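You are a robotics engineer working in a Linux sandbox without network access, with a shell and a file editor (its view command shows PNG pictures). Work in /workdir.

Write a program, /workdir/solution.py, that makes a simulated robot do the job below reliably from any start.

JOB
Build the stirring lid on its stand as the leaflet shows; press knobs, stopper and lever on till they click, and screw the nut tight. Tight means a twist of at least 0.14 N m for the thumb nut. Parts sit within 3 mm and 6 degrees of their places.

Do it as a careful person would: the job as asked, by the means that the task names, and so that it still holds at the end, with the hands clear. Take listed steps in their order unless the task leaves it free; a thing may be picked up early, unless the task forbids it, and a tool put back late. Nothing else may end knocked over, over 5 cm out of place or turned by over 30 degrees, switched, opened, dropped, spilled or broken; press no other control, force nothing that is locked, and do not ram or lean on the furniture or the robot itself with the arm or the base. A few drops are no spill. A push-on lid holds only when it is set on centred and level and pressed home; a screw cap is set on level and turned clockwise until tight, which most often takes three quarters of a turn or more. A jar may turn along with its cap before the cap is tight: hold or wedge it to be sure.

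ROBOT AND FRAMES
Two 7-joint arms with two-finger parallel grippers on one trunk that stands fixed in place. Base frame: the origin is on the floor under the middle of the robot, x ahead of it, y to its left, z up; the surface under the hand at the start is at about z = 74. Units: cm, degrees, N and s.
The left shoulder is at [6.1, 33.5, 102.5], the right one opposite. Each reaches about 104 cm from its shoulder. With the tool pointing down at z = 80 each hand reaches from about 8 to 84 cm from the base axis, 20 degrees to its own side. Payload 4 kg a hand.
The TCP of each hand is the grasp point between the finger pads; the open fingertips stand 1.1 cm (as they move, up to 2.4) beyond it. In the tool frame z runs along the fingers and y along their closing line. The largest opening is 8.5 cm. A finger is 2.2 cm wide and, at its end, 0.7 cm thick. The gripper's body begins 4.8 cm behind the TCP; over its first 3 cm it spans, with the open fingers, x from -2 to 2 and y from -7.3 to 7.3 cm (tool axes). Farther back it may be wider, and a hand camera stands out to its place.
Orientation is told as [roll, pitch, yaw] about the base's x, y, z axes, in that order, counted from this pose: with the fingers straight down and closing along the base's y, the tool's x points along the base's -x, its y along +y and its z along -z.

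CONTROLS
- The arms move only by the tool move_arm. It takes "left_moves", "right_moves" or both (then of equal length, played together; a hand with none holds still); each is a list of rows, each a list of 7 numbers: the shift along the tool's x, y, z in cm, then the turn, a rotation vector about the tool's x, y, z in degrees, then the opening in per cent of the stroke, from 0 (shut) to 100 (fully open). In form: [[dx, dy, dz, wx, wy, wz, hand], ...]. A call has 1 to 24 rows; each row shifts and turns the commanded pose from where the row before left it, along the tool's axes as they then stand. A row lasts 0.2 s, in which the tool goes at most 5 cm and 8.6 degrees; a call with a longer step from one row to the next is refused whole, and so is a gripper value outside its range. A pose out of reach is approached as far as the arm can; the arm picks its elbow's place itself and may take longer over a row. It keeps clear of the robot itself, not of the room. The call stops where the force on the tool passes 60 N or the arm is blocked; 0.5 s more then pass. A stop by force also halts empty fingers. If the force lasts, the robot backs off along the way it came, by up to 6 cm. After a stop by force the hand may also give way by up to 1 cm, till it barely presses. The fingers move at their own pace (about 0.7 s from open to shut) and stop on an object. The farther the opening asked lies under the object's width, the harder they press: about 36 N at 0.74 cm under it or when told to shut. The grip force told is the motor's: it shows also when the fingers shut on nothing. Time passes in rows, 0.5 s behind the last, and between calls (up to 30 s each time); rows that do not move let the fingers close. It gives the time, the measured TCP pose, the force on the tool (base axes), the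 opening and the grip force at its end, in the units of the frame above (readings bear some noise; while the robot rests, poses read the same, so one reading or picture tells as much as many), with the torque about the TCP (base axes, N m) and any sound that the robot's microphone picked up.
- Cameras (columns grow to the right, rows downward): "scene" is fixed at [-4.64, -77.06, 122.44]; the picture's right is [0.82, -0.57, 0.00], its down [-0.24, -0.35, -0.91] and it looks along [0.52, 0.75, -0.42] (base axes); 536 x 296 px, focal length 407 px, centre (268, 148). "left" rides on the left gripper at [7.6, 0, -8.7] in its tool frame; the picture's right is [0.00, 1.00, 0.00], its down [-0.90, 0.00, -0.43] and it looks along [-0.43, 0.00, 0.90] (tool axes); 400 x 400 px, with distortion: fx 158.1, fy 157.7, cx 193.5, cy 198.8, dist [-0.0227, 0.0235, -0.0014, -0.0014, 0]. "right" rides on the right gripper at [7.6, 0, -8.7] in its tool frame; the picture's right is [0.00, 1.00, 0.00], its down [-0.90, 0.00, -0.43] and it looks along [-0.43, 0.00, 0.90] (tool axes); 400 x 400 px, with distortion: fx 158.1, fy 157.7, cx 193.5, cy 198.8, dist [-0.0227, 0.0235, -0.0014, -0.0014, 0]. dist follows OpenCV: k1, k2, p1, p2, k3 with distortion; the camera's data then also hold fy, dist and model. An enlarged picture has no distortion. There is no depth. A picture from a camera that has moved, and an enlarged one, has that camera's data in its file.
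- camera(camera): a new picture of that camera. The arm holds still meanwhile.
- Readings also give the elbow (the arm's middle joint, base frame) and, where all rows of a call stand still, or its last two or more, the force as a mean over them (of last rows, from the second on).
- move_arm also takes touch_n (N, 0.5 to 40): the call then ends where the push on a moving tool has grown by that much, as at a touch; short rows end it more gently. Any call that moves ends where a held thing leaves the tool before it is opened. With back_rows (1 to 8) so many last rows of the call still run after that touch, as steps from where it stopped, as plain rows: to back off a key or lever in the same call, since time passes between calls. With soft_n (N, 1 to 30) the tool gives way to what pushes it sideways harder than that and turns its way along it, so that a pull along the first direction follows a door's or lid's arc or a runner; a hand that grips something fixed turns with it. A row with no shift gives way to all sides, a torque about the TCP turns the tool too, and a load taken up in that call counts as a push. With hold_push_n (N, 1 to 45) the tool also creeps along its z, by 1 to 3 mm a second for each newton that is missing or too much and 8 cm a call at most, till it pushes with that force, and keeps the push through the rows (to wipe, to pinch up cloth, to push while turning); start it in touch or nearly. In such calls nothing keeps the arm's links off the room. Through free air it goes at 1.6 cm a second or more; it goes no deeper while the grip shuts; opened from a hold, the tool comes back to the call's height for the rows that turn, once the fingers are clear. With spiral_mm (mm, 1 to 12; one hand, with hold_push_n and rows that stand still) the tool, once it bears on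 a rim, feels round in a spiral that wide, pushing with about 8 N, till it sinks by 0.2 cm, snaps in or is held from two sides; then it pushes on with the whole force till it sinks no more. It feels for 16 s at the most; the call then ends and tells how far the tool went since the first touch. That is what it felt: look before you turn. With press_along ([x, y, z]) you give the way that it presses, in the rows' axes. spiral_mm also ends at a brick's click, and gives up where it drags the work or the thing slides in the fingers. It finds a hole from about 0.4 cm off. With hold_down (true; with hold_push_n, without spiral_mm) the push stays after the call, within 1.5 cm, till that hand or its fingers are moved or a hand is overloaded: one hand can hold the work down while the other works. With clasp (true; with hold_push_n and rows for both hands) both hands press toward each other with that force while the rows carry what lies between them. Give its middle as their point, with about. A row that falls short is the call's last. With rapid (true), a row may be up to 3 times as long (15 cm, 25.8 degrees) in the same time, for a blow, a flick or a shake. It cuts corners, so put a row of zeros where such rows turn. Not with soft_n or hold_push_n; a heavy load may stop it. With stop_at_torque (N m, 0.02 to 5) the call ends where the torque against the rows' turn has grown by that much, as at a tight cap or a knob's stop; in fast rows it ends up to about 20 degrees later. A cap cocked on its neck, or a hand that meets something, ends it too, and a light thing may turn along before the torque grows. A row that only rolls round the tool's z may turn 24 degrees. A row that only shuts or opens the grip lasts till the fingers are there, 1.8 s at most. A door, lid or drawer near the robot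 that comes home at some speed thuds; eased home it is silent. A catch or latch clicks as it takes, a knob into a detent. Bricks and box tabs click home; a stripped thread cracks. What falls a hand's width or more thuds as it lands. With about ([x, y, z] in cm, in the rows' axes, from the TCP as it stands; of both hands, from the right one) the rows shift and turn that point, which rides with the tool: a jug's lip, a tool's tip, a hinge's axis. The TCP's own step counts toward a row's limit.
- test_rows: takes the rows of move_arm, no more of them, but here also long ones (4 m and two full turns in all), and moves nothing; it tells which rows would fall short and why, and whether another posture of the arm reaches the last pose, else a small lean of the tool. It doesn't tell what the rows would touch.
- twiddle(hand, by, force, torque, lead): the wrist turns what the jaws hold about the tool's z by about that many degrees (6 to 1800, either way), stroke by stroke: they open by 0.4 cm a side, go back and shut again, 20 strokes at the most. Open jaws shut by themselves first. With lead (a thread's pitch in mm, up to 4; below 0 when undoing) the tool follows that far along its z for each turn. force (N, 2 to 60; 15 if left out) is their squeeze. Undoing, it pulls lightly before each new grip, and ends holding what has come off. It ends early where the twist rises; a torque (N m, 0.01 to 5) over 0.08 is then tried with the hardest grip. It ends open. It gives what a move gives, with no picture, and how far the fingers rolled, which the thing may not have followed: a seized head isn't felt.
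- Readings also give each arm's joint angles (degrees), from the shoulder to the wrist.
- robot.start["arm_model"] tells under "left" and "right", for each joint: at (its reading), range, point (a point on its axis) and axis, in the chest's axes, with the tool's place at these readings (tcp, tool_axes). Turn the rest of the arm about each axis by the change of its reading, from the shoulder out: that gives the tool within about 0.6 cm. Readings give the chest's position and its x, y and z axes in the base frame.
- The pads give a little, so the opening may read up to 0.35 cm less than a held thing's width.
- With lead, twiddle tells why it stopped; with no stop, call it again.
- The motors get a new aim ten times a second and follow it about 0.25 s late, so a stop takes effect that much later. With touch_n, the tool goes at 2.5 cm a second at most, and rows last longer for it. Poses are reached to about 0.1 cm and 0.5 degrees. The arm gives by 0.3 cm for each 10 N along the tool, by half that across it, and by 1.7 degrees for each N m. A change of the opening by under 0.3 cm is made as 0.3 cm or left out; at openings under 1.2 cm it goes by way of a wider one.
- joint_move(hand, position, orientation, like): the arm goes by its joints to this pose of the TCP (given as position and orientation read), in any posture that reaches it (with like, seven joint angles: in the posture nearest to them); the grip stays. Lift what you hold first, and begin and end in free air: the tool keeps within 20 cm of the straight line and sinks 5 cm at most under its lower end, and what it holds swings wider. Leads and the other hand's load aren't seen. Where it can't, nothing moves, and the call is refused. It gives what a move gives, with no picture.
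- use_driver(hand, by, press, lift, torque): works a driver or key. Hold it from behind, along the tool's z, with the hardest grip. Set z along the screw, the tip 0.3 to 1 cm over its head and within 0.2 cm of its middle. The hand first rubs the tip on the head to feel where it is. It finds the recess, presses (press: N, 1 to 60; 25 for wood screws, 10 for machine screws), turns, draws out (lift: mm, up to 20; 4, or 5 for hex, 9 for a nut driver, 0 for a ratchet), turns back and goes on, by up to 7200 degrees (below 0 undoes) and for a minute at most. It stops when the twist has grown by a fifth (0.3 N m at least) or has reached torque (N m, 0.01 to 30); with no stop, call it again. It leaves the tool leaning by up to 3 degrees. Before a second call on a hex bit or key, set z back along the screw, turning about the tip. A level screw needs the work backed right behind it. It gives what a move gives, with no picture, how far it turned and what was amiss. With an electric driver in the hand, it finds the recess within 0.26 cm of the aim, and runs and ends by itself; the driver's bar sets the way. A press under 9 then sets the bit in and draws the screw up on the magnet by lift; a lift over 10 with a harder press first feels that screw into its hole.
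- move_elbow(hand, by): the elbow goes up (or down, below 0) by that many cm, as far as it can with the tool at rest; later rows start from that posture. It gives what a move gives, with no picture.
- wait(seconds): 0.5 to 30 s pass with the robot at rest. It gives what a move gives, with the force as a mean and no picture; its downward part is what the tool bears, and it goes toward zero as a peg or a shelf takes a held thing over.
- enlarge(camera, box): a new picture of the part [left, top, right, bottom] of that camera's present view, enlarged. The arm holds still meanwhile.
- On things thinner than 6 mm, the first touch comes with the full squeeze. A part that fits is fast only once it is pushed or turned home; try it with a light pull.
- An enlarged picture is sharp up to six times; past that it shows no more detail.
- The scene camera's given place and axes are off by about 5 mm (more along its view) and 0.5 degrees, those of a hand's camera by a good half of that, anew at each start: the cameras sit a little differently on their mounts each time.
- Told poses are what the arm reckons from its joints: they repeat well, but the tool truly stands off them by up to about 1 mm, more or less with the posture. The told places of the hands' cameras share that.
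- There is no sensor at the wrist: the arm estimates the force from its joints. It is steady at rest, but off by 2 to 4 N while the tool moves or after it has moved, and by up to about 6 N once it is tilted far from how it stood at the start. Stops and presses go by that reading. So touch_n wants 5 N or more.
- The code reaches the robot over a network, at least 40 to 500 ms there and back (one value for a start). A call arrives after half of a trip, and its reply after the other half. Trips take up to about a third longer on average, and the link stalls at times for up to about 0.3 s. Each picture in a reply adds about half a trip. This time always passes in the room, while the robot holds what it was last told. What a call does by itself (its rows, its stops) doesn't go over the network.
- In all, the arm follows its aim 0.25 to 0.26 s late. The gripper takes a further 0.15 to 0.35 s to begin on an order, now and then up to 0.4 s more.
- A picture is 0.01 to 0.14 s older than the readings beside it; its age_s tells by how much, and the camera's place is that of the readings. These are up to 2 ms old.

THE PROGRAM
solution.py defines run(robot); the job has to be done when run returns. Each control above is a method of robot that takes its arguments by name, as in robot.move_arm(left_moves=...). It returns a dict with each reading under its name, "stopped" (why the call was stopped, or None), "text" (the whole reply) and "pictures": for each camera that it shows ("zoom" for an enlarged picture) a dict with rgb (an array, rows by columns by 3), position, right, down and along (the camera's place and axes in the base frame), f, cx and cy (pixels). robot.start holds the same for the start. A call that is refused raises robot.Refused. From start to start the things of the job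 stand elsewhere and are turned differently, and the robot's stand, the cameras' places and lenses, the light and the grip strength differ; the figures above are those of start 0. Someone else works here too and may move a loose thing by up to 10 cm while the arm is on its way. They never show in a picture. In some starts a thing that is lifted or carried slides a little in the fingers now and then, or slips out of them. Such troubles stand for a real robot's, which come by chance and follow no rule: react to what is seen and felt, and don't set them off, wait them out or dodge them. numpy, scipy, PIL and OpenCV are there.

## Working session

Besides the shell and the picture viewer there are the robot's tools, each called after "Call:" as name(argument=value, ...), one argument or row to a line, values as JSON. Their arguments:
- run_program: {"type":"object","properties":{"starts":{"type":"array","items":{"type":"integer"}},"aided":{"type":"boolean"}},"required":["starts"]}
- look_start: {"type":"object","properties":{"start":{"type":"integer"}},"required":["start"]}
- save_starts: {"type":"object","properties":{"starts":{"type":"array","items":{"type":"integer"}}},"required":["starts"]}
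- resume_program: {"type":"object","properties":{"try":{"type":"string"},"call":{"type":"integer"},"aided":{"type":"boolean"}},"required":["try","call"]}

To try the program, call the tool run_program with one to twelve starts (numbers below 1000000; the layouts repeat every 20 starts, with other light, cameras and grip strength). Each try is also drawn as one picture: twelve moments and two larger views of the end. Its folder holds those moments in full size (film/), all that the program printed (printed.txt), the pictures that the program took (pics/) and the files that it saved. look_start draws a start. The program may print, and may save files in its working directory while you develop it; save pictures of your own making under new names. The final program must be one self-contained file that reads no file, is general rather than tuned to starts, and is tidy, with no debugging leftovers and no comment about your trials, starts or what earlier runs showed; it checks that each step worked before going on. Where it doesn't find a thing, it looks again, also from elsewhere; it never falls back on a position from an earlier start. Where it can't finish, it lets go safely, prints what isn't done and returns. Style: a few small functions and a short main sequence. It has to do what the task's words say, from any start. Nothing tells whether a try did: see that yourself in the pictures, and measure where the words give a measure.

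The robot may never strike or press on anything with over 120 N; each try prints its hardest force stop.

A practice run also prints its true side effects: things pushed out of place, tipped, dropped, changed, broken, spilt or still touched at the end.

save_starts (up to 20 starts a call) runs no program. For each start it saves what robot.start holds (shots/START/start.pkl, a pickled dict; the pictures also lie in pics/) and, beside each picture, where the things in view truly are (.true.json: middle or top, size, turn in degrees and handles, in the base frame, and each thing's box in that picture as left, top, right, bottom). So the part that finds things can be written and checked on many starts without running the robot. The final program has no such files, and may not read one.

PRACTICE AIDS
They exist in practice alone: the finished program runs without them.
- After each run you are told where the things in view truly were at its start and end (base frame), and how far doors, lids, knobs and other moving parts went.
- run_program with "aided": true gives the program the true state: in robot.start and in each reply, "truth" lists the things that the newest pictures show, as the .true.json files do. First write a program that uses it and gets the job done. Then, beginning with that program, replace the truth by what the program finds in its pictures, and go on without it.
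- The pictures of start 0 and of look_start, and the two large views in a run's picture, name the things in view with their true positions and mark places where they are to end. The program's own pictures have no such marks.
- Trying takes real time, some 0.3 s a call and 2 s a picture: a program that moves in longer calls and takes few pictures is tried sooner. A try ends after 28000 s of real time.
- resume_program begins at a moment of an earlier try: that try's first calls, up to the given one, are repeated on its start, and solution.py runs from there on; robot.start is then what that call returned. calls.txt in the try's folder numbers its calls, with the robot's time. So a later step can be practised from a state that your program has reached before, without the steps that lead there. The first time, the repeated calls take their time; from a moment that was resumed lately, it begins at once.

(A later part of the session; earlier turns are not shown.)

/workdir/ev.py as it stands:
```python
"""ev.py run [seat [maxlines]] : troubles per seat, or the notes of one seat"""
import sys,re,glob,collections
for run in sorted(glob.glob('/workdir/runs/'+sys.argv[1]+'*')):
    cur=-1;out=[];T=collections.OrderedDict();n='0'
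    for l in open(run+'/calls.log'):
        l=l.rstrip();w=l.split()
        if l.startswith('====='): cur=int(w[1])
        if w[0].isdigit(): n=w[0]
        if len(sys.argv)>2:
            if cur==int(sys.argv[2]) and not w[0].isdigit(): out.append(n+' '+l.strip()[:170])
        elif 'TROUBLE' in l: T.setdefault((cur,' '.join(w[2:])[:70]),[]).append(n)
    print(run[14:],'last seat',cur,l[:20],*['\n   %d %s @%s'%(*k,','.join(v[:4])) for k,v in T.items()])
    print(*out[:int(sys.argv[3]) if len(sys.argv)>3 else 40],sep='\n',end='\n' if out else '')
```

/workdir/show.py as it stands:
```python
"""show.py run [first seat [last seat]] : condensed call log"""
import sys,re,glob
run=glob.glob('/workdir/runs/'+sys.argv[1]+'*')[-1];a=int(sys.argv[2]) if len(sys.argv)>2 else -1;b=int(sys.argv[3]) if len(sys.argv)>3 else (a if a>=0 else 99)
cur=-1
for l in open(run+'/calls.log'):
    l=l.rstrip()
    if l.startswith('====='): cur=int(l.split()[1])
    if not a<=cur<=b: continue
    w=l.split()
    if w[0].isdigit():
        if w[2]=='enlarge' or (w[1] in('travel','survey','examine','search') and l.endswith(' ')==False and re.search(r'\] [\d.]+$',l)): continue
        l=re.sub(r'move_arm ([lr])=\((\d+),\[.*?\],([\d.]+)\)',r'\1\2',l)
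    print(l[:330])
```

```bash
cd /workdir && python show.py 051_start58 9 9 | tail -16; echo; grep -B16 -A3 "^956 " runs/026_start31/calls.log | cut -c1-230; for s in 55 56 57; do echo == $s; grep -A1 "draw_out\|RESEAT\|JOG" runs/051_start$s/calls.log | grep -v "^--" | grep -v "^[0-9]* travel\|^[0-9]* reseat\|^[0-9]* take" | cut -c1-200;  grep "^   fit shutter\|^   refit shutter\|^   refit short\|^   refit link\|recognise shutter" runs/051_start$s/calls.log | cut -c1-150; done
```

```text
===== 9 lever
   recognise lever 0.91 [ 57.44 -20.94  76.71] t0.0 y-89.9 ERR [0.04 0.06 0.01] true t0 y-90
   plan_move r 0.4 w1.6 pick(0.2 tilt 0 yaw -90 o2.8) place(0.1 tilt 0 yaw -9 o2.8) end tilt 0
522 close_on r1 -> [62.99,-33.47,85.48] [-0.1,0.4,-15.0] [0.6,0.2,-0.6] 2.85
   refit lever 0.95 [ 57.42 -20.95  76.71] t0.0 y-90.0 moved [-0.02 -0.02 -0.  ] ERR [0.02 0.05 0.01] true t0 y-90
526 close_on r2 -> [57.38,-18.39,80.4] [0.1,-0.3,-90.2] [0.3,-0.7,0.9] 2.85
527 close_on r12 touch_n=6.0 -> [57.39,-18.27,77.87] [0.1,0.2,-90.2] [1.2,1.5,1.9] 2.85
   lower 0.01
528 close_on r1 -> [57.4,-18.26,77.88] [0.1,0.2,-90.2] [1.1,1.4,2.0] 1.59
529 take r5 -> [57.46,-18.24,81.41] [0.1,0.1,-90.2] [1.8,-0.7,0.9] 1.59
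   seen_in_hand lever [ 57.6  -20.62  77.53] t47.4 y-83.4 moved [ 0.14  0.32 -2.71] ERR [ 0.2  -0.02  0.03] true t48 y-89
   TROUBLE check_hold the lever has swung round in the fingers
cpu 83

944 examine move_arm r=(6,[5.96,-15.78,-0.52,0.27,0.14,30.09],25.9) -> [53.98,-24.75,86.11] [0.0,0.1,-30.2] [0.2,-2.8,-1.4] 2.2 
945 examine enlarge camera=right box=[185,151,275,242] 0.3s
946 examine move_arm r=(5,[-11.75,-4.27,0.49,-0.05,-0.05,-15.11],25.9) -> [62.98,-33.55,85.62] [0.0,0.0,-15.2] [-0.9,-1.4,-0.8] 2.2 
947 examine enlarge camera=right box=[222,31,375,184] 0.3s
   recognise lever 0.89 [ 57.35 -20.95  76.69] t0.0 y-90.0 ERR [-0.05  0.05 -0.01] true t0 y-90
   plan_move r 0.9 w1.6 pick(0.2 tilt 0 yaw -90 o2.8) place(0.3 tilt 0 yaw -90 o2.8) end tilt 0
948 close_on move_arm r=(1,[0.0,0.0,0.0,0.0,0.0,0.0],32.9) -> [62.95,-33.53,85.64] [-0.1,-0.1,-15.2] [-1.0,-1.6,-0.8] 2.79 
949 travel joint_move hand=right -> [57.39,-18.43,82.42] [-0.1,0.1,-90.0] [-1.4,-1.7,-1.6] 2.79 
950 travel move_arm r=(2,[-0.03,-0.05,-0.02,-0.17,-0.06,0.05],32.9) -> [57.3,-18.44,82.46] [0.3,-0.1,-90.0] [-1.6,0.1,-3.1] 2.79 
951 glance enlarge camera=right box=[149,180,233,265] 0.4s
   refit lever 0.96 [ 57.36 -20.99  76.69] t0.0 y-90.0 moved [ 0.01 -0.04  0.  ] ERR [-0.04  0.01 -0.01] true t0 y-90
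952 close_on move_arm r=(2,[-0.06,0.05,1.53,0.23,0.14,0.12],32.9) -> [57.36,-18.6,80.97] [-0.2,0.1,-90.0] [-1.1,-0.3,-1.0] 2.79 
953 close_on move_arm r=(12,[0.1,0.0,2.54,-0.27,-0.06,0.11],32.9) touch_n=6.0 -> [57.32,-18.42,78.37] [-0.2,0.0,-90.0] [-0.4,-2.8,0.3] 2.79 
   lower -0.07
954 close_on move_arm r=(1,[0.0,0.0,0.0,0.0,0.0,0.0],0.0) -> [57.33,-18.42,78.38] [0.3,-0.2,-90.0] [-0.7,-2.2,0.3] 1.6 
955 take move_arm r=(5,[-0.01,0.02,-3.5,0.0,0.0,0.0],0.0) -> [57.37,-18.45,81.94] [0.3,-0.1,-90.0] [-0.9,-1.5,-1.4] 1.6 
956 check_hold enlarge camera=right box=[141,200,240,299] 0.5s
   seen_in_hand lever [ 57.38 -21.02  80.26] t0.3 y-89.9 moved [0. 0. 0.] ERR [-0.12 -0.82  2.66] true t52 y-86
957 travel move_arm r=(10,[22.99,-4.41,-7.75,0.23,0.15,0.02],0.0) -> [52.98,4.62,89.71] [-0.3,0.1,-90.2] [-2.3,0.0,-0.2] 1.6 
   SLIDE lever tool [-0.58  0.04 -0.54] world [ 0.04 -0.58  0.54] tilt -17 true t35 y-87 w1.60
== 55
   RESEAT check short spring
756 draw_out move_arm r=(13,[3.79,-0.51,-1.55,0.0,0.0,0.0],0.0) touch_n=8.0 -> [34.99,5.01,78.4] [-0.4,-8.2,-7.2] [-1.0,-1.0,1.5] 1.6 
   JOG [ 0.   -0.65  0.  ]
904  move_arm r=(4,[0.65,-0.01,-0.45,0.0,0.0,0.0],0.0) -> [48.07,7.59,86.83] [-0.2,0.1,89.6] [-1.5,-1.7,0.6] 1.2 
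   RESEAT check shutter
   RESEAT check link frame
   recognise shutter 0.73 [ 47.34 -17.9   76.45] t0.0 y90.1 ERR [-0.06  0.    0.05] true t0 y-90
   recognise shutter 0.68 [ 47.35 -17.87  76.45] t0.0 y-90.0 ERR [-0.05  0.03  0.05] true t0 y-90
   refit shutter 0.85 [ 47.35 -17.81  76.45] t0.0 y90.0 moved [0.   0.06 0.  ] ERR [-0.05  0.09  0.05] true t0 y-90
   refit shutter 0.60 [48.07  7.93 84.63] t0.0 y-91.8 moved [ 0.03 -0.08  0.  ] ERR [-0.13  0.03 -0.07] true t4 y-91
   refit short spring 0.76 [ 44.41 -21.2   75.75] t180.0 y6.0 moved [ 0.02 -0.   -0.  ] ERR [ 0.01 -0.   -0.05] true t0 y-96
   refit short spring 0.89 [47.88 -5.16 83.85] t0.0 y-78.0 moved [ 0.05  0.08 -0.  ] ERR [-0.02  0.04 -0.15] true t0 y-105
   refit short spring 0.92 [47.83 -5.19 83.94] t1.8 y-73.7 moved [-0.01  0.05  0.08] ERR [-0.07  0.01 -0.06] true t0 y-105
   refit shutter 0.62 [48.06  7.99 84.63] t0.0 y89.4 moved [ 0.02 -0.02  0.  ] ERR [-0.04 -0.01 -0.07] true t4 y-90
   refit shutter 0.32 [48.05  8.07 84.71] t3.0 y-90.2 moved [ 0.01 -0.04  0.08] ERR [-0.05  0.67  0.01] true t5 y-90
   recognise shutter 0.53 [48.    7.34 85.03] t0.0 y89.8 ERR [-0.1  -0.06  0.33] true t5 y-90
   refit shutter 0.56 [47.99  7.44 85.03] t0.0 y89.9 moved [-0.01  0.1  -0.  ] ERR [-0.11  0.04  0.33] true t5 y-90
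   refit shutter 0.61 [47.89  8.13 84.63] t0.0 y-91.0 moved [-0.04  0.01  0.  ] ERR [-0.11 -0.07  0.13] true t0 y-91
   refit link frame 0.81 [49.74 39.42 76.36] t180.0 y-81.0 moved [-0.01 -0.04  0.  ] ERR [-0.06 -0.08  0.06] true t0 y-81
   refit link frame 0.78 [47.9   3.76 85.33] t0.0 y-90.6 moved [-0.01  0.01  0.  ] ERR [-0.1  -0.04 -0.07] true t0 y-90
   refit link frame 0.83 [47.9   3.77 85.42] t0.2 y-90.5 moved [-0.03  0.09  0.09] ERR [-0.1  -0.03  0.02] true t0 y-90
== 56
   RESEAT check short spring
814 draw_out move_arm r=(13,[3.65,1.36,-1.36,0.0,0.0,0.0],0.0) touch_n=8.0 -> [29.94,9.64,78.4] [0.3,-5.7,-0.3] [0.1,-0.4,0.1] 1.61 
   JOG [ 0.   -0.85  0.  ]
945  move_arm l=(4,[-0.85,-0.02,-0.45,0.0,0.0,0.0],0.0) -> [42.87,12.38,86.77] [0.2,-0.3,-88.8] [-0.1,-0.6,1.4] 1.2 
   RESEAT check shutter
   RESEAT check link frame
   recognise shutter 0.72 [ 42.33 -12.87  76.44] t0.0 y90.1 ERR [-0.07  0.03  0.04] true t0 y-90
   recognise shutter 0.67 [ 42.41 -12.91  76.44] t0.0 y90.0 ERR [ 0.01 -0.01  0.04] true t0 y-90
   refit shutter 0.74 [ 42.36 -12.94  76.44] t0.0 y89.9 moved [-0.05 -0.02 -0.  ] ERR [-0.04 -0.04  0.04] true t0 y-90
   refit shutter 0.56 [43.09 13.06 84.62] t0.0 y-89.9 moved [ 0.07 -0.07  0.  ] ERR [-0.01 -0.04  0.12] true t0 y-90
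   refit short spring 1.00 [ 32.33 -21.21  75.74] t180.0 y-162.8 moved [-0.06 -0.01 -0.  ] ERR [-0.07 -0.01 -0.06] true t0 y-142
   refit short spring 1.00 [43.01 -0.31 83.84] t0.0 y-76.4 moved [ 0.03 -0.12 -0.  ] ERR [-0.09 -0.11 -0.16] true t0 y-116
   refit short spring 0.92 [43.02 -0.24 83.89] t1.2 y-72.7 moved [ 0.04 -0.06  0.05] ERR [-0.08 -0.04 -0.11] true t0 y-116
   refit shutter 0.61 [42.89 12.98 84.62] t0.0 y-89.0 moved [-0.13 -0.14  0.  ] ERR [-0.01 -0.02  0.12] true t0 y-89
   refit shutter 0.33 [42.9  12.96 84.53] t5.6 y-89.3 moved [ 0.01 -0.13 -0.08] ERR [ 0.    0.76 -0.17] true t5 y-88
   recognise shutter 0.56 [42.83 12.2  85.02] t0.0 y92.4 ERR [-0.07  0.    0.32] true t5 y-88
   refit shutter 0.62 [42.9  12.16 85.02] t0.0 y89.9 moved [ 0.08 -0.05  0.  ] ERR [ 0.   -0.04  0.32] true t5 y-88
   refit shutter 0.70 [43.04 13.17 84.62] t0.0 y-92.0 moved [0.   0.01 0.  ] ERR [-0.06 -0.03  0.12] true t0 y-91
   refit link frame 0.79 [47.16 37.76 76.3 ] t180.0 y-95.2 moved [ 0.02  0.05 -0.  ] ERR [-0.04 -0.04 -0.  ] true t0 y-95
   refit link frame 0.73 [42.99  8.78 85.32] t0.0 y-91.4 moved [ 0.01 -0.05 -0.  ] ERR [-0.01  0.08 -0.08] true t0 y-91
   refit link frame 0.83 [42.91  8.76 85.34] t0.5 y-91.2 moved [ 0.04 -0.09  0.03] ERR [ 0.01 -0.04 -0.06] true t0 y-91
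== 57
   RESEAT check short spring
652 draw_out move_arm r=(15,[4.42,1.94,-1.63,0.0,0.0,0.0],0.0) touch_n=8.0 -> [30.66,14.6,78.62] [-0.1,-8.0,-17.1] [0.8,-0.2,0.6] 1.6 
   JOG [ 0.   -0.84  0.  ]
765  move_arm r=(4,[0.84,0.01,-0.45,0.0,0.0,0.0],0.0) -> [42.97,12.8,86.94] [-0.5,0.1,90.8] [0.2,1.3,0.7] 1.2 
   RESEAT check shutter
   RESEAT check link frame
   recognise shutter 0.70 [ 42.49 -12.92  76.42] t0.0 y90.1 ERR [ 0.09 -0.02  0.02] true t0 y-90
   recognise shutter 0.71 [ 42.51 -12.89  76.42] t0.0 y90.0 ERR [0.11 0.01 0.02] true t0 y-90
   refit shutter 0.74 [ 42.49 -12.86  76.42] t0.0 y89.9 moved [-0.03  0.03 -0.  ] ERR [0.09 0.04 0.02] true t0 y-90
   refit shutter 0.69 [43.22 13.25 84.6 ] t0.0 y-91.3 moved [0.03 0.03 0.  ] ERR [0.12 0.05 0.1 ] true t0 y-91
   refit short spring 0.91 [ 41.75 -22.12  75.72] t180.0 y115.5 moved [ 0.04 -0.09  0.  ] ERR [ 0.15 -0.12 -0.08] true t0 y-163
   refit short spring 0.96 [42.98 -0.13 83.82] t0.0 y-108.4 moved [ 0.05 -0.   -0.  ] ERR [ 0.18 -0.03 -0.18] true t0 y-90
   refit short spring 0.96 [42.92 -0.14 83.83] t0.9 y-75.8 moved [-0.01 -0.02  0.01] ERR [ 0.12 -0.04 -0.17] true t0 y-90
   refit shutter 0.71 [42.96 13.2  84.6 ] t0.0 y-89.6 moved [-0.23 -0.03 -0.  ] ERR [ 0.06 -0.    0.1 ] true t0 y-89
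   refit shutter 0.35 [43.   13.16 84.73] t3.8 y-89.1 moved [-0.04  0.02  0.13] ERR [0.1  0.76 0.03] true t5 y-89
   recognise shutter 0.58 [42.95 12.46 85.  ] t0.0 y91.3 ERR [0.05 0.06 0.3 ] true t5 y-89
   refit shutter 0.58 [42.97 12.55 85.  ] t0.0 y-88.9 moved [ 0.02  0.09 -0.  ] ERR [0.07 0.15 0.3 ] true t5 y-89
   refit shutter 0.57 [42.97 13.23 84.6 ] t0.0 y-90.1 moved [-0.04  0.02  0.  ] ERR [ 0.07  0.03 -0.  ] true t4 y-90
   refit link frame 0.85 [46.53 36.57 76.29] t180.0 y-90.3 moved [-0.01 -0.03 -0.  ] ERR [ 0.03  0.07 -0.01] true t0 y-90
   refit link frame 0.87 [43.09  8.77 85.3 ] t0.0 y-89.5 moved [ 0.05 -0.05  0.  ] ERR [ 0.09 -0.03 -0.1 ] true t1 y-90
   refit link frame 0.85 [43.05  8.84 85.4 ] t0.7 y-89.5 moved [0.06 0.02 0.1 ] ERR [ 0.15  0.04 -0.  ] true t1 y-89
```

```bash
cd /workdir; ls; cat cfg.py; awk 'length>120' src/*.py | head; wc -l src/*.py
```

```text
__pycache__
bak
bhold.py
bhold2.py
bhold3.py
boards.pkl
bsurvey.py
cal.py
cases.pkl
cfg.py
cmap.py
col.py
col2.py
collect.py
collect2.py
conf.py
dev.py
dev_run.py
e1.py
ed.py
ev.py
holds.pkl
holds2.pkl
hole.py
hole2.py
hole3.py
hstat.py
lib0.py
lidm.py
meas.py
mkpanos.py
mounts.pkl
near.py
pan
pano.py
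pics
pics.py
probe.py
pv.py
runs
sabot.py
shots
show.py
solution.py
src
start0
stats.py
stitch.py
stub.py
t1.py
t10.py
t11.py
t12.py
t13.py
t14.py
t15.py
t16.py
t17.py
t18.py
t19.py
t2.py
t20.py
t21.py
t22.py
t23.py
t24.py
t3.py
t4.py
t5.py
t6.py
t7.py
t8.py
t9.py
tex.py
tpark.py
tplan.py
truths.py
v
wrist.py
RESUME=None
UNTIL=16
TAGS='survey find_fixture find_leaflet take_stock search examine close_on take check_hold let_go set_down insert sight_base travel glance put_away straighten push_home plan_rough locate fetch screw_down unscrew confirm fasten restock recover draw_out reseat'.split()
DROPS=[]
LID=0
DROP_SEATS={2,5,7,8,9,10,12,13,14,15}
SABOT={9:'lever_under',12:'jog_shutter'}
  108 src/a_geom.py
  135 src/b_shape.py
  237 src/c_view.py
  189 src/d_arm.py
  209 src/e_parts.py
  111 src/f_find.py
  164 src/g_move.py
  246 src/h_survey.py
  169 src/i_plan.py
  403 src/j_work.py
 1971 total
```

```bash
cd /workdir; cat src/j_work.py
```

```text
# --------------------------------------------------------------------------------------- handling

def lower(arm, goal, pace=0.25):
    """Goes down to a pose unless something is touched first; gives how far above it the hand is."""
    arm.move(goal, pace=pace, touch_n=6.0)
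    return arm.pose[2, 3] - goal[2, 3]


def press(arm, force, **options):
    """Bears straight down with a force."""
    arm.rows(np.zeros((3, 6)), hold_push_n=force, press_along=(-Z @ arm.pose[:3, :3]).tolist(), **options)


def locate(bench, thing):
    """Makes sure of where and how a loose part lies, and looks for it if it is gone."""
    def made_out():
        return any(examine(bench, arm, thing) for arm in bench.arms[::1 if thing.middle[1] > 0 else -1])

    if (thing.pose is None or not made_out()) and not any(made_out() for _ in search(bench, thing)):
        raise Trouble(f"the {thing.kind.name} is not to be seen")


def glance(bench, arm, thing, pose):
    """Where a part that should be at a pose is seen from where the hand is, and how well."""
    view = arm.look(apply(pose, thing.shape.middle), thing.shape.radius + 1.0)
    seen, share = refit(thing.shape, pose, [view], SLIDING, blockers=bench.blockers(thing))
    return thing.kind.nearest(seen, pose), share


def apart(thing, a, b):
    """How far a part's middle moves from one pose to another."""
    return np.linalg.norm(apply(a, thing.shape.middle) - apply(b, thing.shape.middle))


def close_on(bench, thing, plan):
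    """Closes the fingers on a part, after a last look at it from just above."""
    arm, name = plan.arm, thing.kind.name
    arm.grip(plan.start.opening)
    travel(bench, arm, raised(plan.start.part @ plan.grasp, 4.0))
    seen, share = glance(bench, arm, thing, plan.start.part)
    if share < 0.3 or apart(thing, seen, plan.start.part) > 0.5:
        raise Trouble(f"the {name} is not where it was")
    tool = seen @ plan.grasp
    arm.move(raised(tool, 2.5))
    short = lower(arm, tool)
    if short > 0.3:
        arm.move(raised(tool, 4.0))
        arm.shunned.append(tool)
        raise Trouble(f"the fingers met something beside the {name}")
    if short > 0.12:
        arm.move(raised(tool, short + 0.1))
    arm.grip(plan.width - 0.3 if thing.kind is SEAL else 0)
    ahead, _, deeper = difference(arm.pose, tool)[:3]
    arm.held, arm.hold, arm.gripped = thing, shift(ahead, 0, deeper) @ inverse(plan.grasp), arm.width
    thing.pose = None
    if not -plan.play < arm.width - plan.width < 0.25:
        let_go(arm, plan.start.opening)
        arm.shunned.append(tool)
        raise Trouble(f"the {name} was not gripped as planned")


def draw_out(bench, arm):
    """Draws the part in hand out sideways, by the shortest way, if it reaches under the stand's ring or the lid."""
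    points = apply(arm.pose @ arm.hold, arm.held.shape.skin)
    if points[:, 2].max() < bench.table + 7 < bench.relief().height(points, Relief.TIGHT).max():
        ways = [shift(*(out * turn(Z, yaw)[:3, 0] + Z)) @ arm.pose for out in range(10) for yaw in range(0, 360, 20)]
        clear = bench.headroom(arm, [raised(way, 2.5) for way in ways]) > 0
        arm.move(ways[0], ways[clear.argmax()], pace=0.5, touch_n=8.0)


def take(bench, thing, plan):
    """Grips a part, lifts it, and makes sure of the hold."""
    close_on(bench, thing, plan)
    draw_out(bench, plan.arm)
    plan.arm.move(raised(plan.arm.pose, 3.5), pace=1.0)
    check_hold(plan.arm)


def turned_fits(shape, pose, view, pivot, most):
    """Fits of a part in the fingers, from guesses that it has swung between the pads by up to so much, or spun."""
    swings = [(pivot[:3, 1], degrees) for degrees in range(-most, most + 1, 7)]
    for axis, degrees in swings + [(pose[:3, 2], degrees) for degrees in (-14, -7, 7, 14)]:
        guess = about(pivot[:3, 3], turn(axis, degrees)) @ pose
        seen, share = fit(shape, guess, [view], (0.5, 0.05, 0.1, 3, 3, 3), pivot)
        yield seen, share - 0.2 * (abs(degrees) > 20)


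def seen_in_hand(kind, pose, view):
    """Where a part is in the fingers: as it was, unless the picture agrees clearly better with a slide or a turn."""
    across, middle = view.tool[:3, 1], apply(view.tool, [0, 0, fingertip(view.width) - 0.5])
    upward = unit(np.cross(across, middle - view.camera[:3, 3]))
    pivot = frame(upward, across, np.cross(upward, across), middle)
    before = fit(kind.shape, pose, [view], (0.01, 0.05, 0.005, 0.05, 0.05, 0.05), pivot, 0.1)[1]
    tries = [refit(kind.shape, pose, [view], (0.5, 0.05, 0.005, 0.05, 0.2, 0.05), pivot)]
    if before < 0.6 and not kind.round:
        tries += turned_fits(kind.shape, pose, view, pivot, 84 if before < 0.4 else 14)
    if before < 0.4 and kind in (LID, LEVER):
        tries += turned_fits(kind.shape, max(tries, key=lambda pair: pair[1])[0], view, pivot, 14)
    return max([(pose, max(0.45, before + 0.15)), *tries], key=lambda pair: pair[1])[0]


def check_hold(arm):
    """Makes sure that the part is still in the fingers, and of where it is there."""
    thing, pose = arm.held, arm.pose @ arm.hold
    if arm.lost_hold():
        raise Trouble(f"the {thing.kind.name} slipped out of the fingers")
    view = arm.look(apply(pose, thing.shape.middle), thing.shape.radius + 0.5)
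    seen = seen_in_hand(thing.kind, pose, view)
    arm.hold = inverse(arm.pose) @ seen
    if np.linalg.norm(difference(pose, seen)[3:]) > 20:
        raise Trouble(f"the {thing.kind.name} has swung round in the fingers")


def let_go(arm, opening):
    """Opens the fingers and lifts them clear."""
    arm.release()
    arm.grip(opening)
    arm.move(raised(arm.pose, 4.0), pace=1.0)


def set_down(bench, plan):
    """Sets the part in hand on the table as planned."""
    arm = plan.arm
    travel(bench, arm, raised(plan.end.part @ inverse(arm.hold), 3.0))
    check_hold(arm)
    tool = plan.end.part @ inverse(arm.hold)
    arm.move(raised(tool, 0.7))
    lower(arm, raised(tool, -0.15), pace=0.12)
    let_go(arm, plan.end.opening)


def put_away(bench, arm):
    """Sets down on the bare table what a hand holds, lying as it does in the fingers."""
    thing = arm.held
    lift = next(lift for lift in range(1, 60) if bench.headroom(arm, [raised(arm.pose, lift)])[0] > 1.0)
    arm.move(raised(arm.pose, lift), pace=0.5)
    outline = np.vstack([apply(arm.hold, thing.shape.corners), *hand_points(round(arm.width + 1.2, 1))])
    options = []
    for spot, yaw in itertools.product(free_spots(bench, thing), range(0, 360, 30)):
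        tool = turn(Z, yaw) @ arm.pose
        tool = shift(*(spot - apply(tool @ arm.hold, thing.shape.middle))) @ tool
        lift = -bench.relief().gaps(tool[None], outline, Relief.EASY)[0]
        if arm.posture(raised(tool, lift)) and arm.posture(raised(tool, lift + 3)):
            options.append((lift + 0.1 * arm.posture(raised(tool, lift))[1], raised(tool, lift)))
    if options:
        travel(bench, arm, raised(min(options, key=lambda option: option[0])[1], 3.0))
    lower(arm, raised(arm.pose, -3.15))
    let_go(arm, arm.width + 1.2)


def fetch(bench, thing, seat):
    """Takes a part so that it can go straight down on its seat, standing it up on the table first if need be."""
    for _ in range(6):
        plan = plan_seating(bench, thing, seat)
        if plan:
            take(bench, thing, plan)
            return plan
        plan = plan_regrasp(bench, thing) or plan_rough(bench, thing)
        take(bench, thing, plan)
        set_down(bench, plan)
        locate(bench, thing)
    raise Trouble(f"the {thing.kind.name} does not stay upright")


# --------------------------------------------------------------------------------------- building

TIGHT = 0.22
PITCH = 1.25


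def sight_base(bench, arm, seat):
    """Looks at what a part goes on, and corrects its place."""
    base = bench.one(seat.base)
    view = arm.look(base.middle, base.shape.radius)
    pose, share = fit(base.shape, base.pose, [view], SLIDING, reach=0.3, blockers=bench.blockers(base))
    if share > 0.3:
        base.pose = pose


def level_with(pose, other):
    """A pose raised or lowered to the height of another."""
    return raised(pose, other[2, 3] - pose[2, 3])


def feel_down(arm, goal, slack):
    """Goes down to a pose, feeling round for the way if stopped more than a slack above it; gives what is left."""
    short = lower(arm, goal, 0.15)
    if short > slack:
        press(arm, 8.0, spiral_mm=4.0)
        short = lower(arm, level_with(arm.pose, goal), 0.15)
    return short


def insert(bench, seat, plan):
    """Brings the part in hand over its seat and down on it; the nut only as far as it goes without turning."""
    arm = plan.arm
    spin = inverse(bench.seat_pose(seat)) @ plan.end.part

    def tool_at(height):
        return raised(bench.seat_pose(seat) @ spin @ inverse(arm.hold), height)

    travel(bench, arm, tool_at(seat.lead + 2.5))
    entered, arm.clicks = max(seat.lead - 0.8, 0.0), 0
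    for ahead in (0.0, 0.18, -0.18, 0.0):
        for height in (seat.lead + 0.6, seat.lead + 0.3):
            sight_base(bench, arm, seat)
            check_hold(arm)
            arm.move(tool_at(height) @ shift(ahead), pace=0.5, touch_n=10.0)
        short = feel_down(arm, tool_at(entered) @ shift(ahead), 0.95 if seat.kind is NUT else 0.33)
        if short < 0.45 and seat.kind is not NUT:
            short = feel_down(arm, level_with(arm.pose, tool_at(0.0)), 0.45)
        astray = apart(arm.held, level_with(arm.pose, tool_at(0.0)) @ arm.hold, tool_at(0.0) @ arm.hold) > 0.55
        if (short < (0.95 if seat.kind is NUT else 0.45) and not astray) or (seat.click and arm.clicks):
            return
        arm.move(level_with(arm.pose, tool_at(seat.lead + 1.5)), pace=0.5)
    arm.shunned.append(tool_at(0.0))
    raise Trouble(f"the {seat.kind.name} does not go down on its seat")


def screw_down(arm):
    """Turns the nut until the wrist has twice felt it come up tight; tells whether it has."""
    tight = 0
    for _ in range(8):
        reply = arm.call("twiddle", hand=arm.side, by=720, force=15, torque=TIGHT, lead=PITCH)
        tight += "rose to the torque" in reply["text"]
        if tight == 2:
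            break
    return tight == 2


def push_home(bench, arm, seat):
    """Presses a part that sits on its pin with the tips of the shut fingers, until it clicks."""
    opening, top = (0.7, 2.3) if seat.kind is LEVER else (0.0, 2 * seat.kind.shape.middle[2])
    tool = swing(arm.pose[:3, 2], -Z) @ arm.pose
    tool = placed(tool, apply(bench.seat_pose(seat), [0, 0, top + fingertip(opening)]))
    travel(bench, arm, raised(tool, 2.0))
    arm.grip(opening)
    lower(arm, raised(tool, -0.3), 0.15)
    for force in (32.0, 44.0):
        if not arm.clicks:
            press(arm, force)
    arm.move(raised(tool, 3.0), pace=1.0)
    arm.grip(3.0)


def fasten(bench, seat, plan):
    """Screws or presses the part in hand home, as its kind wants, and lets go of it."""
    arm = plan.arm
    arm.release()
    tight = seat.kind is not NUT or screw_down(arm)
    if seat.click and seat.kind is not LEVER and not arm.clicks:
        press(arm, 21.0)
    let_go(arm, plan.end.opening)
    if not tight:
        raise Trouble("the thumb nut does not get tight")
    if seat.click and not arm.clicks:
        push_home(bench, arm, seat)


def seen_on_seat(bench, arm, thing, seat):
    """How well pictures from several sides show a part on its seat; not at all if it stands off it."""
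    goal = bench.seat_pose(seat)
    views = look_round(bench, arm, Thing(thing.kind, goal))
    seen, share = refit(thing.shape, goal, views, FREE, blockers=bench.blockers(thing), reaches=(0.4, 0.9))
    slack = 0.3 if thing.kind in (LID, SHUTTER, LINK) else 0.45
    return share * (apart(thing, seen, goal) < slack and angle(seen[:3, 2], Z) < 8)


def confirm(bench, arm, thing, seat):
    """Makes sure that a part is on its seat: by its click, by a glance or, in doubt, from several sides."""
    sight_base(bench, arm, seat)
    thing.pose = goal = bench.seat_pose(seat)
    if seat.click and arm.clicks:
        return
    seen, share = glance(bench, arm, thing, goal)
    if (share < 0.5 or apart(thing, seen, goal) > 0.25) and seen_on_seat(bench, arm, thing, seat) < 0.25:
        raise Trouble(f"the {thing.kind.name} is not seen on its seat")
    if seat.click:
        print(f"No click was heard from the {thing.kind.name}, though it is down on its seat.")


def straighten(bench, kind):
    """Turns a part that is free to swivel on its pin back into line."""
    thing, goal = bench.one(kind), bench.seat_pose(SEAT_OF[kind])
    for _ in range(5):
        views = look_round(bench, bench.arms[0], thing) or look_round(bench, bench.arms[1], thing)
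        fits = [fit(thing.shape, goal @ turn(Z, yaw), views, SLIDING, blockers=bench.blockers(thing))
                for yaw in range(-90, 90, 10)]
        thing.pose = max(fits, key=lambda pair: pair[1])[0]
        askew = wrapped(heading(goal[:3, 0]) - heading(thing.pose[:3, 0]), 180)
        if abs(askew) < 2.5:
            return
        plan = plan_move(bench, thing, [goal], 22, 4.0)
        if not plan:
            break
        with contextlib.suppress(Trouble):
            close_on(bench, thing, plan)
            plan.arm.release()
            plan.arm.move(about(goal[:3, 3], turn(Z, askew)) @ plan.arm.pose)
            let_go(plan.arm, plan.start.opening)
    print(f"The {kind.name} stands askew.")


def recover(bench):
    """Empties the hands, and takes what has fallen to lie on what was under it."""
    for arm in bench.arms:
        for _ in range(3):
            if arm.held and not arm.lost_hold():
                with contextlib.suppress(Trouble):
                    put_away(bench, arm)
        if arm.reading("grasp_force") > 0.5 or arm.held:
            arm.release()
            arm.grip(max(arm.width, arm.gripped) + 1.2)
    for thing in bench.loose():
        corners = apply(thing.pose, thing.shape.corners)
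        floor = bench.relief(thing, *bench.all(PADDLE)).height(corners, Relief.EXACT)
        thing.pose = raised(thing.pose, -max((corners[:, 2] - floor).min(), 0.0))


def fell_home(bench, thing, seat):
    """Whether a part that was lost just over its seat has dropped right on it."""
    goal = bench.seat_pose(seat)
    over = thing.pose is not None and np.linalg.norm((thing.middle - apply(goal, thing.shape.middle))[:2]) < 1.5
    if over and seat.kind is not NUT and seen_on_seat(bench, bench.arms[0], thing, seat) > 0.35:
        thing.pose = goal
    return thing.pose is goal


def mount(bench, thing, seat):
    """Brings a part to its seat and fastens it; one that is there already is not lifted again."""
    goal = bench.seat_pose(seat)
    askew = np.linalg.norm(difference(thing.kind.nearest(thing.pose, goal), goal)[3:])
    there = apart(thing, thing.pose, goal) < (0.65 if seat.kind is NUT else 0.3) and askew < 8
    if there and not seat.click and seat.kind is not NUT:
        return
    plan = there and plan_seating(bench, thing, seat)
    if plan:
        plan.arm.clicks = 0
        close_on(bench, thing, plan)
    else:
        if seat.covers and thing.middle[2] < bench.table + 7:
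            reseat(bench, seat.covers)
        plan = fetch(bench, thing, seat)
        insert(bench, seat, plan)
    fasten(bench, seat, plan)
    confirm(bench, plan.arm, thing, seat)


def install(bench, seat):
    """Mounts a part, beginning anew from wherever it lies if something goes wrong."""
    for arm in bench.arms:
        arm.shunned = []
    for attempt in range(8):
        thing = min((thing for thing in bench.all(seat.kind) if not thing.fitted),
                    key=lambda thing: np.inf if thing.pose is None else -thing.pose[2, 2])
        try:
            if attempt == 0:
                locate(bench, thing)
            elif not fell_home(bench, thing, seat):
                restock(bench)
                locate(bench, thing)
            mount(bench, thing, seat)
        except Trouble as trouble:
            print(f"Trying again, as {trouble}.")
            recover(bench)
        else:
            thing.fitted = True
            return
    raise Defeat(f"the {seat.kind.name} does not get to its place")


def reseat(bench, kind):
    """Puts a part back if it has been jogged off its seat since it was fitted."""
    thing = bench.one(kind)
    if seen_on_seat(bench, bench.arms[0], thing, SEAT_OF[kind]) < 0.4:
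        thing.fitted = False
        install(bench, SEAT_OF[kind])


def build(bench):
    """Goes through the leaflet's steps; the lever swivels until the link holds it, and the nut drags the bar round."""
    for seat in SEATS:
        install(bench, seat)
        if seat.kind is LEVER:
            straighten(bench, LEVER)
    straighten(bench, BAR)
    straighten(bench, LEVER)
    reseat(bench, LINK)


def run(robot):
    bench = Bench(robot)
    try:
        survey(bench)
        build(bench)
    except (Trouble, Defeat) as trouble:
        left = [thing.kind.name for thing in bench.things if thing.kind not in FIXTURES and not thing.fitted]
        print(f"Stopped, as {trouble}. Not fitted: {', '.join(left) or 'every part'}.")
    for arm in bench.arms:
        with contextlib.suppress(Trouble):
            park(bench, arm)
```

```bash
cd /workdir; ls runs | tail -12; python ev.py 051_start56 11 2>&1 | head -80
```

```text
049_start48
049_start49
049_start50
049_start51
049_start52
049_start53
049_start54
050_start47
051_start55
051_start56
051_start57
051_start58
051_start56 last seat 15 cpu 137
885 ===== 11 long spring
895 recognise long spring 0.76 [ 39.02 -13.51  76.09] t0.0 y-28.8 ERR [ 0.02 -0.01 -0.01] true t0 y-91
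895 plan_move r 0.4 w1.4 pick(0.1 tilt 0 yaw 166 o2.6) place(0.2 tilt 0 yaw 135 o2.6) end tilt 180
899 refit long spring 0.80 [ 38.95 -13.5   76.09] t180.0 y-2.8 moved [-0.07  0.   -0.  ] ERR [-0.05 -0.   -0.01] true t0 y-91
901 lower 0.06
904 seen_in_hand long spring [ 38.94 -13.43  79.64] t180.0 y-13.4 moved [0. 0. 0.] ERR [-0.06 -0.03  0.04] true t0 y-91
908 fit lid 0.81 [42.92  6.31 82.87] t0.0 y-89.6 moved [-0.03 -0.03  0.  ] ERR [-0.08  0.01 -0.03] true t0 y-89
909 seen_in_hand long spring [42.97  8.94 91.92] t179.7 y-44.7 moved [0. 0. 0.] ERR [-0.03  0.04  0.02] true t0 y-122
911 fit lid 0.81 [42.94  6.3  82.87] t0.0 y-89.6 moved [ 0.02 -0.01  0.  ] ERR [-0.06 -0.   -0.03] true t0 y-89
912 seen_in_hand long spring [42.91  8.97 89.85] t179.8 y-44.2 moved [0. 0. 0.] ERR [ 0.01 -0.03 -0.05] true t0 y-122
914 lower -0.04
915 lower 0.03
918 fit lid 0.76 [42.94  6.34 82.87] t0.0 y-89.6 moved [-0.    0.04  0.  ] ERR [-0.06  0.04 -0.03] true t0 y-89
919 refit long spring 0.49 [42.86  9.05 85.27] t0.0 y-78.7 moved [-0.06  0.06 -0.  ] ERR [-0.04  0.05 -0.03] true t0 y-122
926 refit long spring 0.50 [42.94  9.05 85.38] t8.8 y-140.2 moved [0.02 0.06 0.11] ERR [0.04 0.05 0.08] true t0 y-122
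926 TROUBLE confirm the long spring is not seen on its seat
937 refit long spring 0.45 [42.93  8.91 85.34] t1.4 y-98.8 moved [ 0.01 -0.08  0.08] ERR [ 0.03 -0.09  0.04] true t0 y-122
937 STATE 12 call 937 cpu 114
```

```bash
cd /workdir; sed -i 's/^SABOT=.*/SABOT={}/' cfg.py; cat cfg.py; cat stub.py; cp stub.py solution.py
```

```text
RESUME=None
UNTIL=16
TAGS='survey find_fixture find_leaflet take_stock search examine close_on take check_hold let_go set_down insert sight_base travel glance put_away straighten push_home plan_rough locate fetch screw_down unscrew confirm fasten restock recover draw_out reseat'.split()
DROPS=[]
LID=0
DROP_SEATS={2,5,7,8,9,10,12,13,14,15}
SABOT={}
import sys; sys.path.insert(0,'/workdir')
from dev_run import run
```

Call:
run_program(
  starts=[58,47],
  aided=true,
)

```text
start 58: the program ran to its end; ended at 1811 s after 871 calls; force stops 0; side effects: none; picture: runs/052_start58/film.png
truly, at the start (base frame, cm): stirring paddle middle [54.6, 30.3, 81.9], turned -81.0 degrees; pouring lid middle [41.9, 33.8, 76.6], turned -81.0 degrees; spout shutter middle [53.4, -13.5, 76.4], turned 174.0 degrees; link frame middle [53.0, 41.0, 76.3], turned -81.0 degrees; shaft seal middle [53.0, -25.9, 75.6], turned 7.0 degrees; long spring middle [42.9, -8.4, 76.1], turned 89.0 degrees; thrust washer middle [52.4, -7.7, 76.1], turned -90.0 degrees; drive bar middle [57.4, -10.0, 75.7], turned -90.0 degrees; clamp knob middle [41.8, -2.2, 75.0], turned 90.0 degrees; clamp knob middle [41.4, -12.9, 76.2], turned -90.0 degrees; clamp knob middle [49.1, -21.4, 75.9], turned 172.0 degrees; clamp knob middle [36.5, -20.3, 75.0], turned -143.0 degrees; vent stopper middle [60.9, -10.3, 74.6], turned -17.0 degrees; thumb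 lever middle [57.4, -21.0, 76.7], turned -90.0 degrees; thumb nut middle [33.5, -25.5, 74.8], turned 75.0 degrees; small parts board middle [48.9, -15.5, 75.2], turned -90.0 degrees
truly, at the end (base frame, cm): stirring paddle middle [52.9, 9.0, 81.8], turned -89.0 degrees; pouring lid middle [52.8, 6.3, 82.9], turned -89.0 degrees; spout shutter middle [52.8, 13.1, 84.6], turned 91.0 degrees; link frame middle [52.8, 8.7, 85.4], turned -90.0 degrees; shaft seal middle [52.8, 9.0, 84.0], turned -56.0 degrees; long spring middle [52.8, 8.9, 85.3], turned 94.0 degrees; thrust washer middle [52.8, 8.9, 86.4], turned -30.0 degrees; drive bar middle [52.7, 8.9, 87.1], turned -89.0 degrees; clamp knob middle [56.5, 12.0, 83.8], turned 41.0 degrees; clamp knob middle [48.9, 11.9, 83.8], turned -88.0 degrees; clamp knob middle [49.0, 5.9, 83.8], turned 177.0 degrees; clamp knob middle [56.6, 6.0, 83.8], turned -58.0 degrees; vent stopper middle [56.4, 9.0, 83.9], turned -90.0 degrees; thumb lever middle [52.8, 1.9, 84.3], turned -90.0 degrees; thumb nut middle [52.8, 9.0, 88.5], turned -25.0 degrees; paddle board middle [46.4, 34.1, 75.6], turned -81.0 degrees

start 47: the program ran to its end; ended at 1770 s after 990 calls; force stops 0; side effects: none; picture: runs/052_start47/film.png
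truly, at the start (base frame, cm): stirring paddle middle [49.4, 23.7, 81.9], turned -96.0 degrees; pouring lid middle [35.2, 26.2, 76.6], turned 100.0 degrees; spout shutter middle [45.8, -18.8, 76.4], turned -169.0 degrees; short spring middle [44.0, -23.9, 75.8], turned -177.0 degrees; link frame middle [50.5, 34.5, 76.3], turned -96.0 degrees; shaft seal middle [39.4, -11.5, 75.6], turned -4.0 degrees; long spring middle [40.0, -21.7, 76.1], turned 99.0 degrees; thrust washer middle [47.4, -12.7, 76.1], turned -90.0 degrees; drive bar middle [52.4, -15.0, 75.7], turned -90.0 degrees; clamp knob middle [53.3, -32.7, 74.7], turned -55.0 degrees; clamp knob middle [47.1, -23.8, 75.9], turned 8.0 degrees; clamp knob middle [37.1, -26.1, 75.9], turned -28.0 degrees; clamp knob middle [42.8, -12.6, 75.9], turned -7.0 degrees; vent stopper middle [47.4, -28.3, 76.3], turned -90.0 degrees; thumb lever middle [52.4, -26.0, 76.7], turned -90.0 degrees; thumb nut middle [30.7, -26.5, 75.2], turned -89.0 degrees
truly, at the end (base frame, cm): stirring paddle middle [47.9, 4.0, 81.8], turned -89.0 degrees; pouring lid middle [47.9, 1.3, 82.9], turned -90.0 degrees; spout shutter middle [47.9, 8.0, 84.5], turned 89.0 degrees; short spring middle [48.0, -5.2, 84.0], turned 148.0 degrees; link frame middle [47.9, 3.6, 85.4], turned -90.0 degrees; shaft seal middle [47.9, 4.0, 84.0], turned -48.0 degrees; long spring middle [47.9, 3.9, 85.3], turned 123.0 degrees; thrust washer middle [47.9, 3.9, 86.4], turned -19.0 degrees; drive bar middle [47.9, 3.9, 87.1], turned -91.0 degrees; clamp knob middle [44.1, 6.9, 83.8], turned 123.0 degrees; clamp knob middle [44.1, 0.9, 83.8], turned 160.0 degrees; clamp knob middle [51.7, 1.0, 83.8], turned -60.0 degrees; clamp knob middle [51.7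, 7.0, 83.8], turned 119.0 degrees; vent stopper middle [51.5, 4.0, 83.9], turned -111.0 degrees; thumb lever middle [48.0, -3.1, 84.3], turned -89.0 degrees; thumb nut middle [47.9, 4.0, 88.5], turned 8.0 degrees
```

```bash
cd /workdir; grep -n -i "trying\|stopped\|askew\|No click" runs/052_start58/printed.txt runs/052_start47/printed.txt; python ev.py 052_start58 9 2>&1 | cut -c1-200 | head -90
```

```text
052_start58 last seat 15 cpu 132
500 ===== 9 lever
506 recognise lever 0.89 [ 57.42 -20.92  76.73] t0.0 y-89.9 ERR [0.02 0.08 0.03] true t0 y-90
506 RESEAT check short spring
517 refit short spring 0.92 [52.92 -0.15 83.96] t0.4 y-109.5 moved [-0.07  0.01  0.08] ERR [ 0.02  0.05 -0.04] true t0 y170
517 plan_move r 1.4 w1.6 pick(0.3 tilt 0 yaw -90 o2.8) place(0.8 tilt 0 yaw -90 o2.2) end tilt 0
524 refit lever 0.95 [ 57.41 -20.94  76.73] t0.0 y-90.0 moved [-0.01 -0.02 -0.  ] ERR [0.01 0.06 0.03] true t0 y-90
526 lower 0.07
529 seen_in_hand lever [ 57.46 -20.99  80.26] t0.3 y-89.6 moved [0. 0. 0.] ERR [0.06 0.01 0.06] true t0 y-90
531 fit lid 0.88 [53.    6.34 82.91] t0.0 y-90.3 moved [-0.01 -0.04  0.  ] ERR [0.   0.04 0.01] true t0 y-90
532 seen_in_hand lever [53.03  1.99 88.02] t0.1 y-90.3 moved [0. 0. 0.] ERR [0.03 0.09 0.02] true t0 y-91
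534 fit lid 0.83 [52.98  6.38 82.91] t0.0 y-90.7 moved [-0.02  0.03  0.  ] ERR [-0.02  0.08  0.01] true t0 y-90
535 seen_in_hand lever [52.99  1.8  86.05] t0.2 y-90.3 moved [0. 0. 0.] ERR [-0.01 -0.    0.05] true t0 y-91
537 lower -0.03
538 lower 0.17
543 lower 0.32
547 fit lid 0.82 [52.91  6.44 82.91] t0.0 y-91.0 moved [-0.07  0.06  0.  ] ERR [0.01 0.04 0.01] true t0 y-91
558 STATE 10 call 558 cpu 67
```

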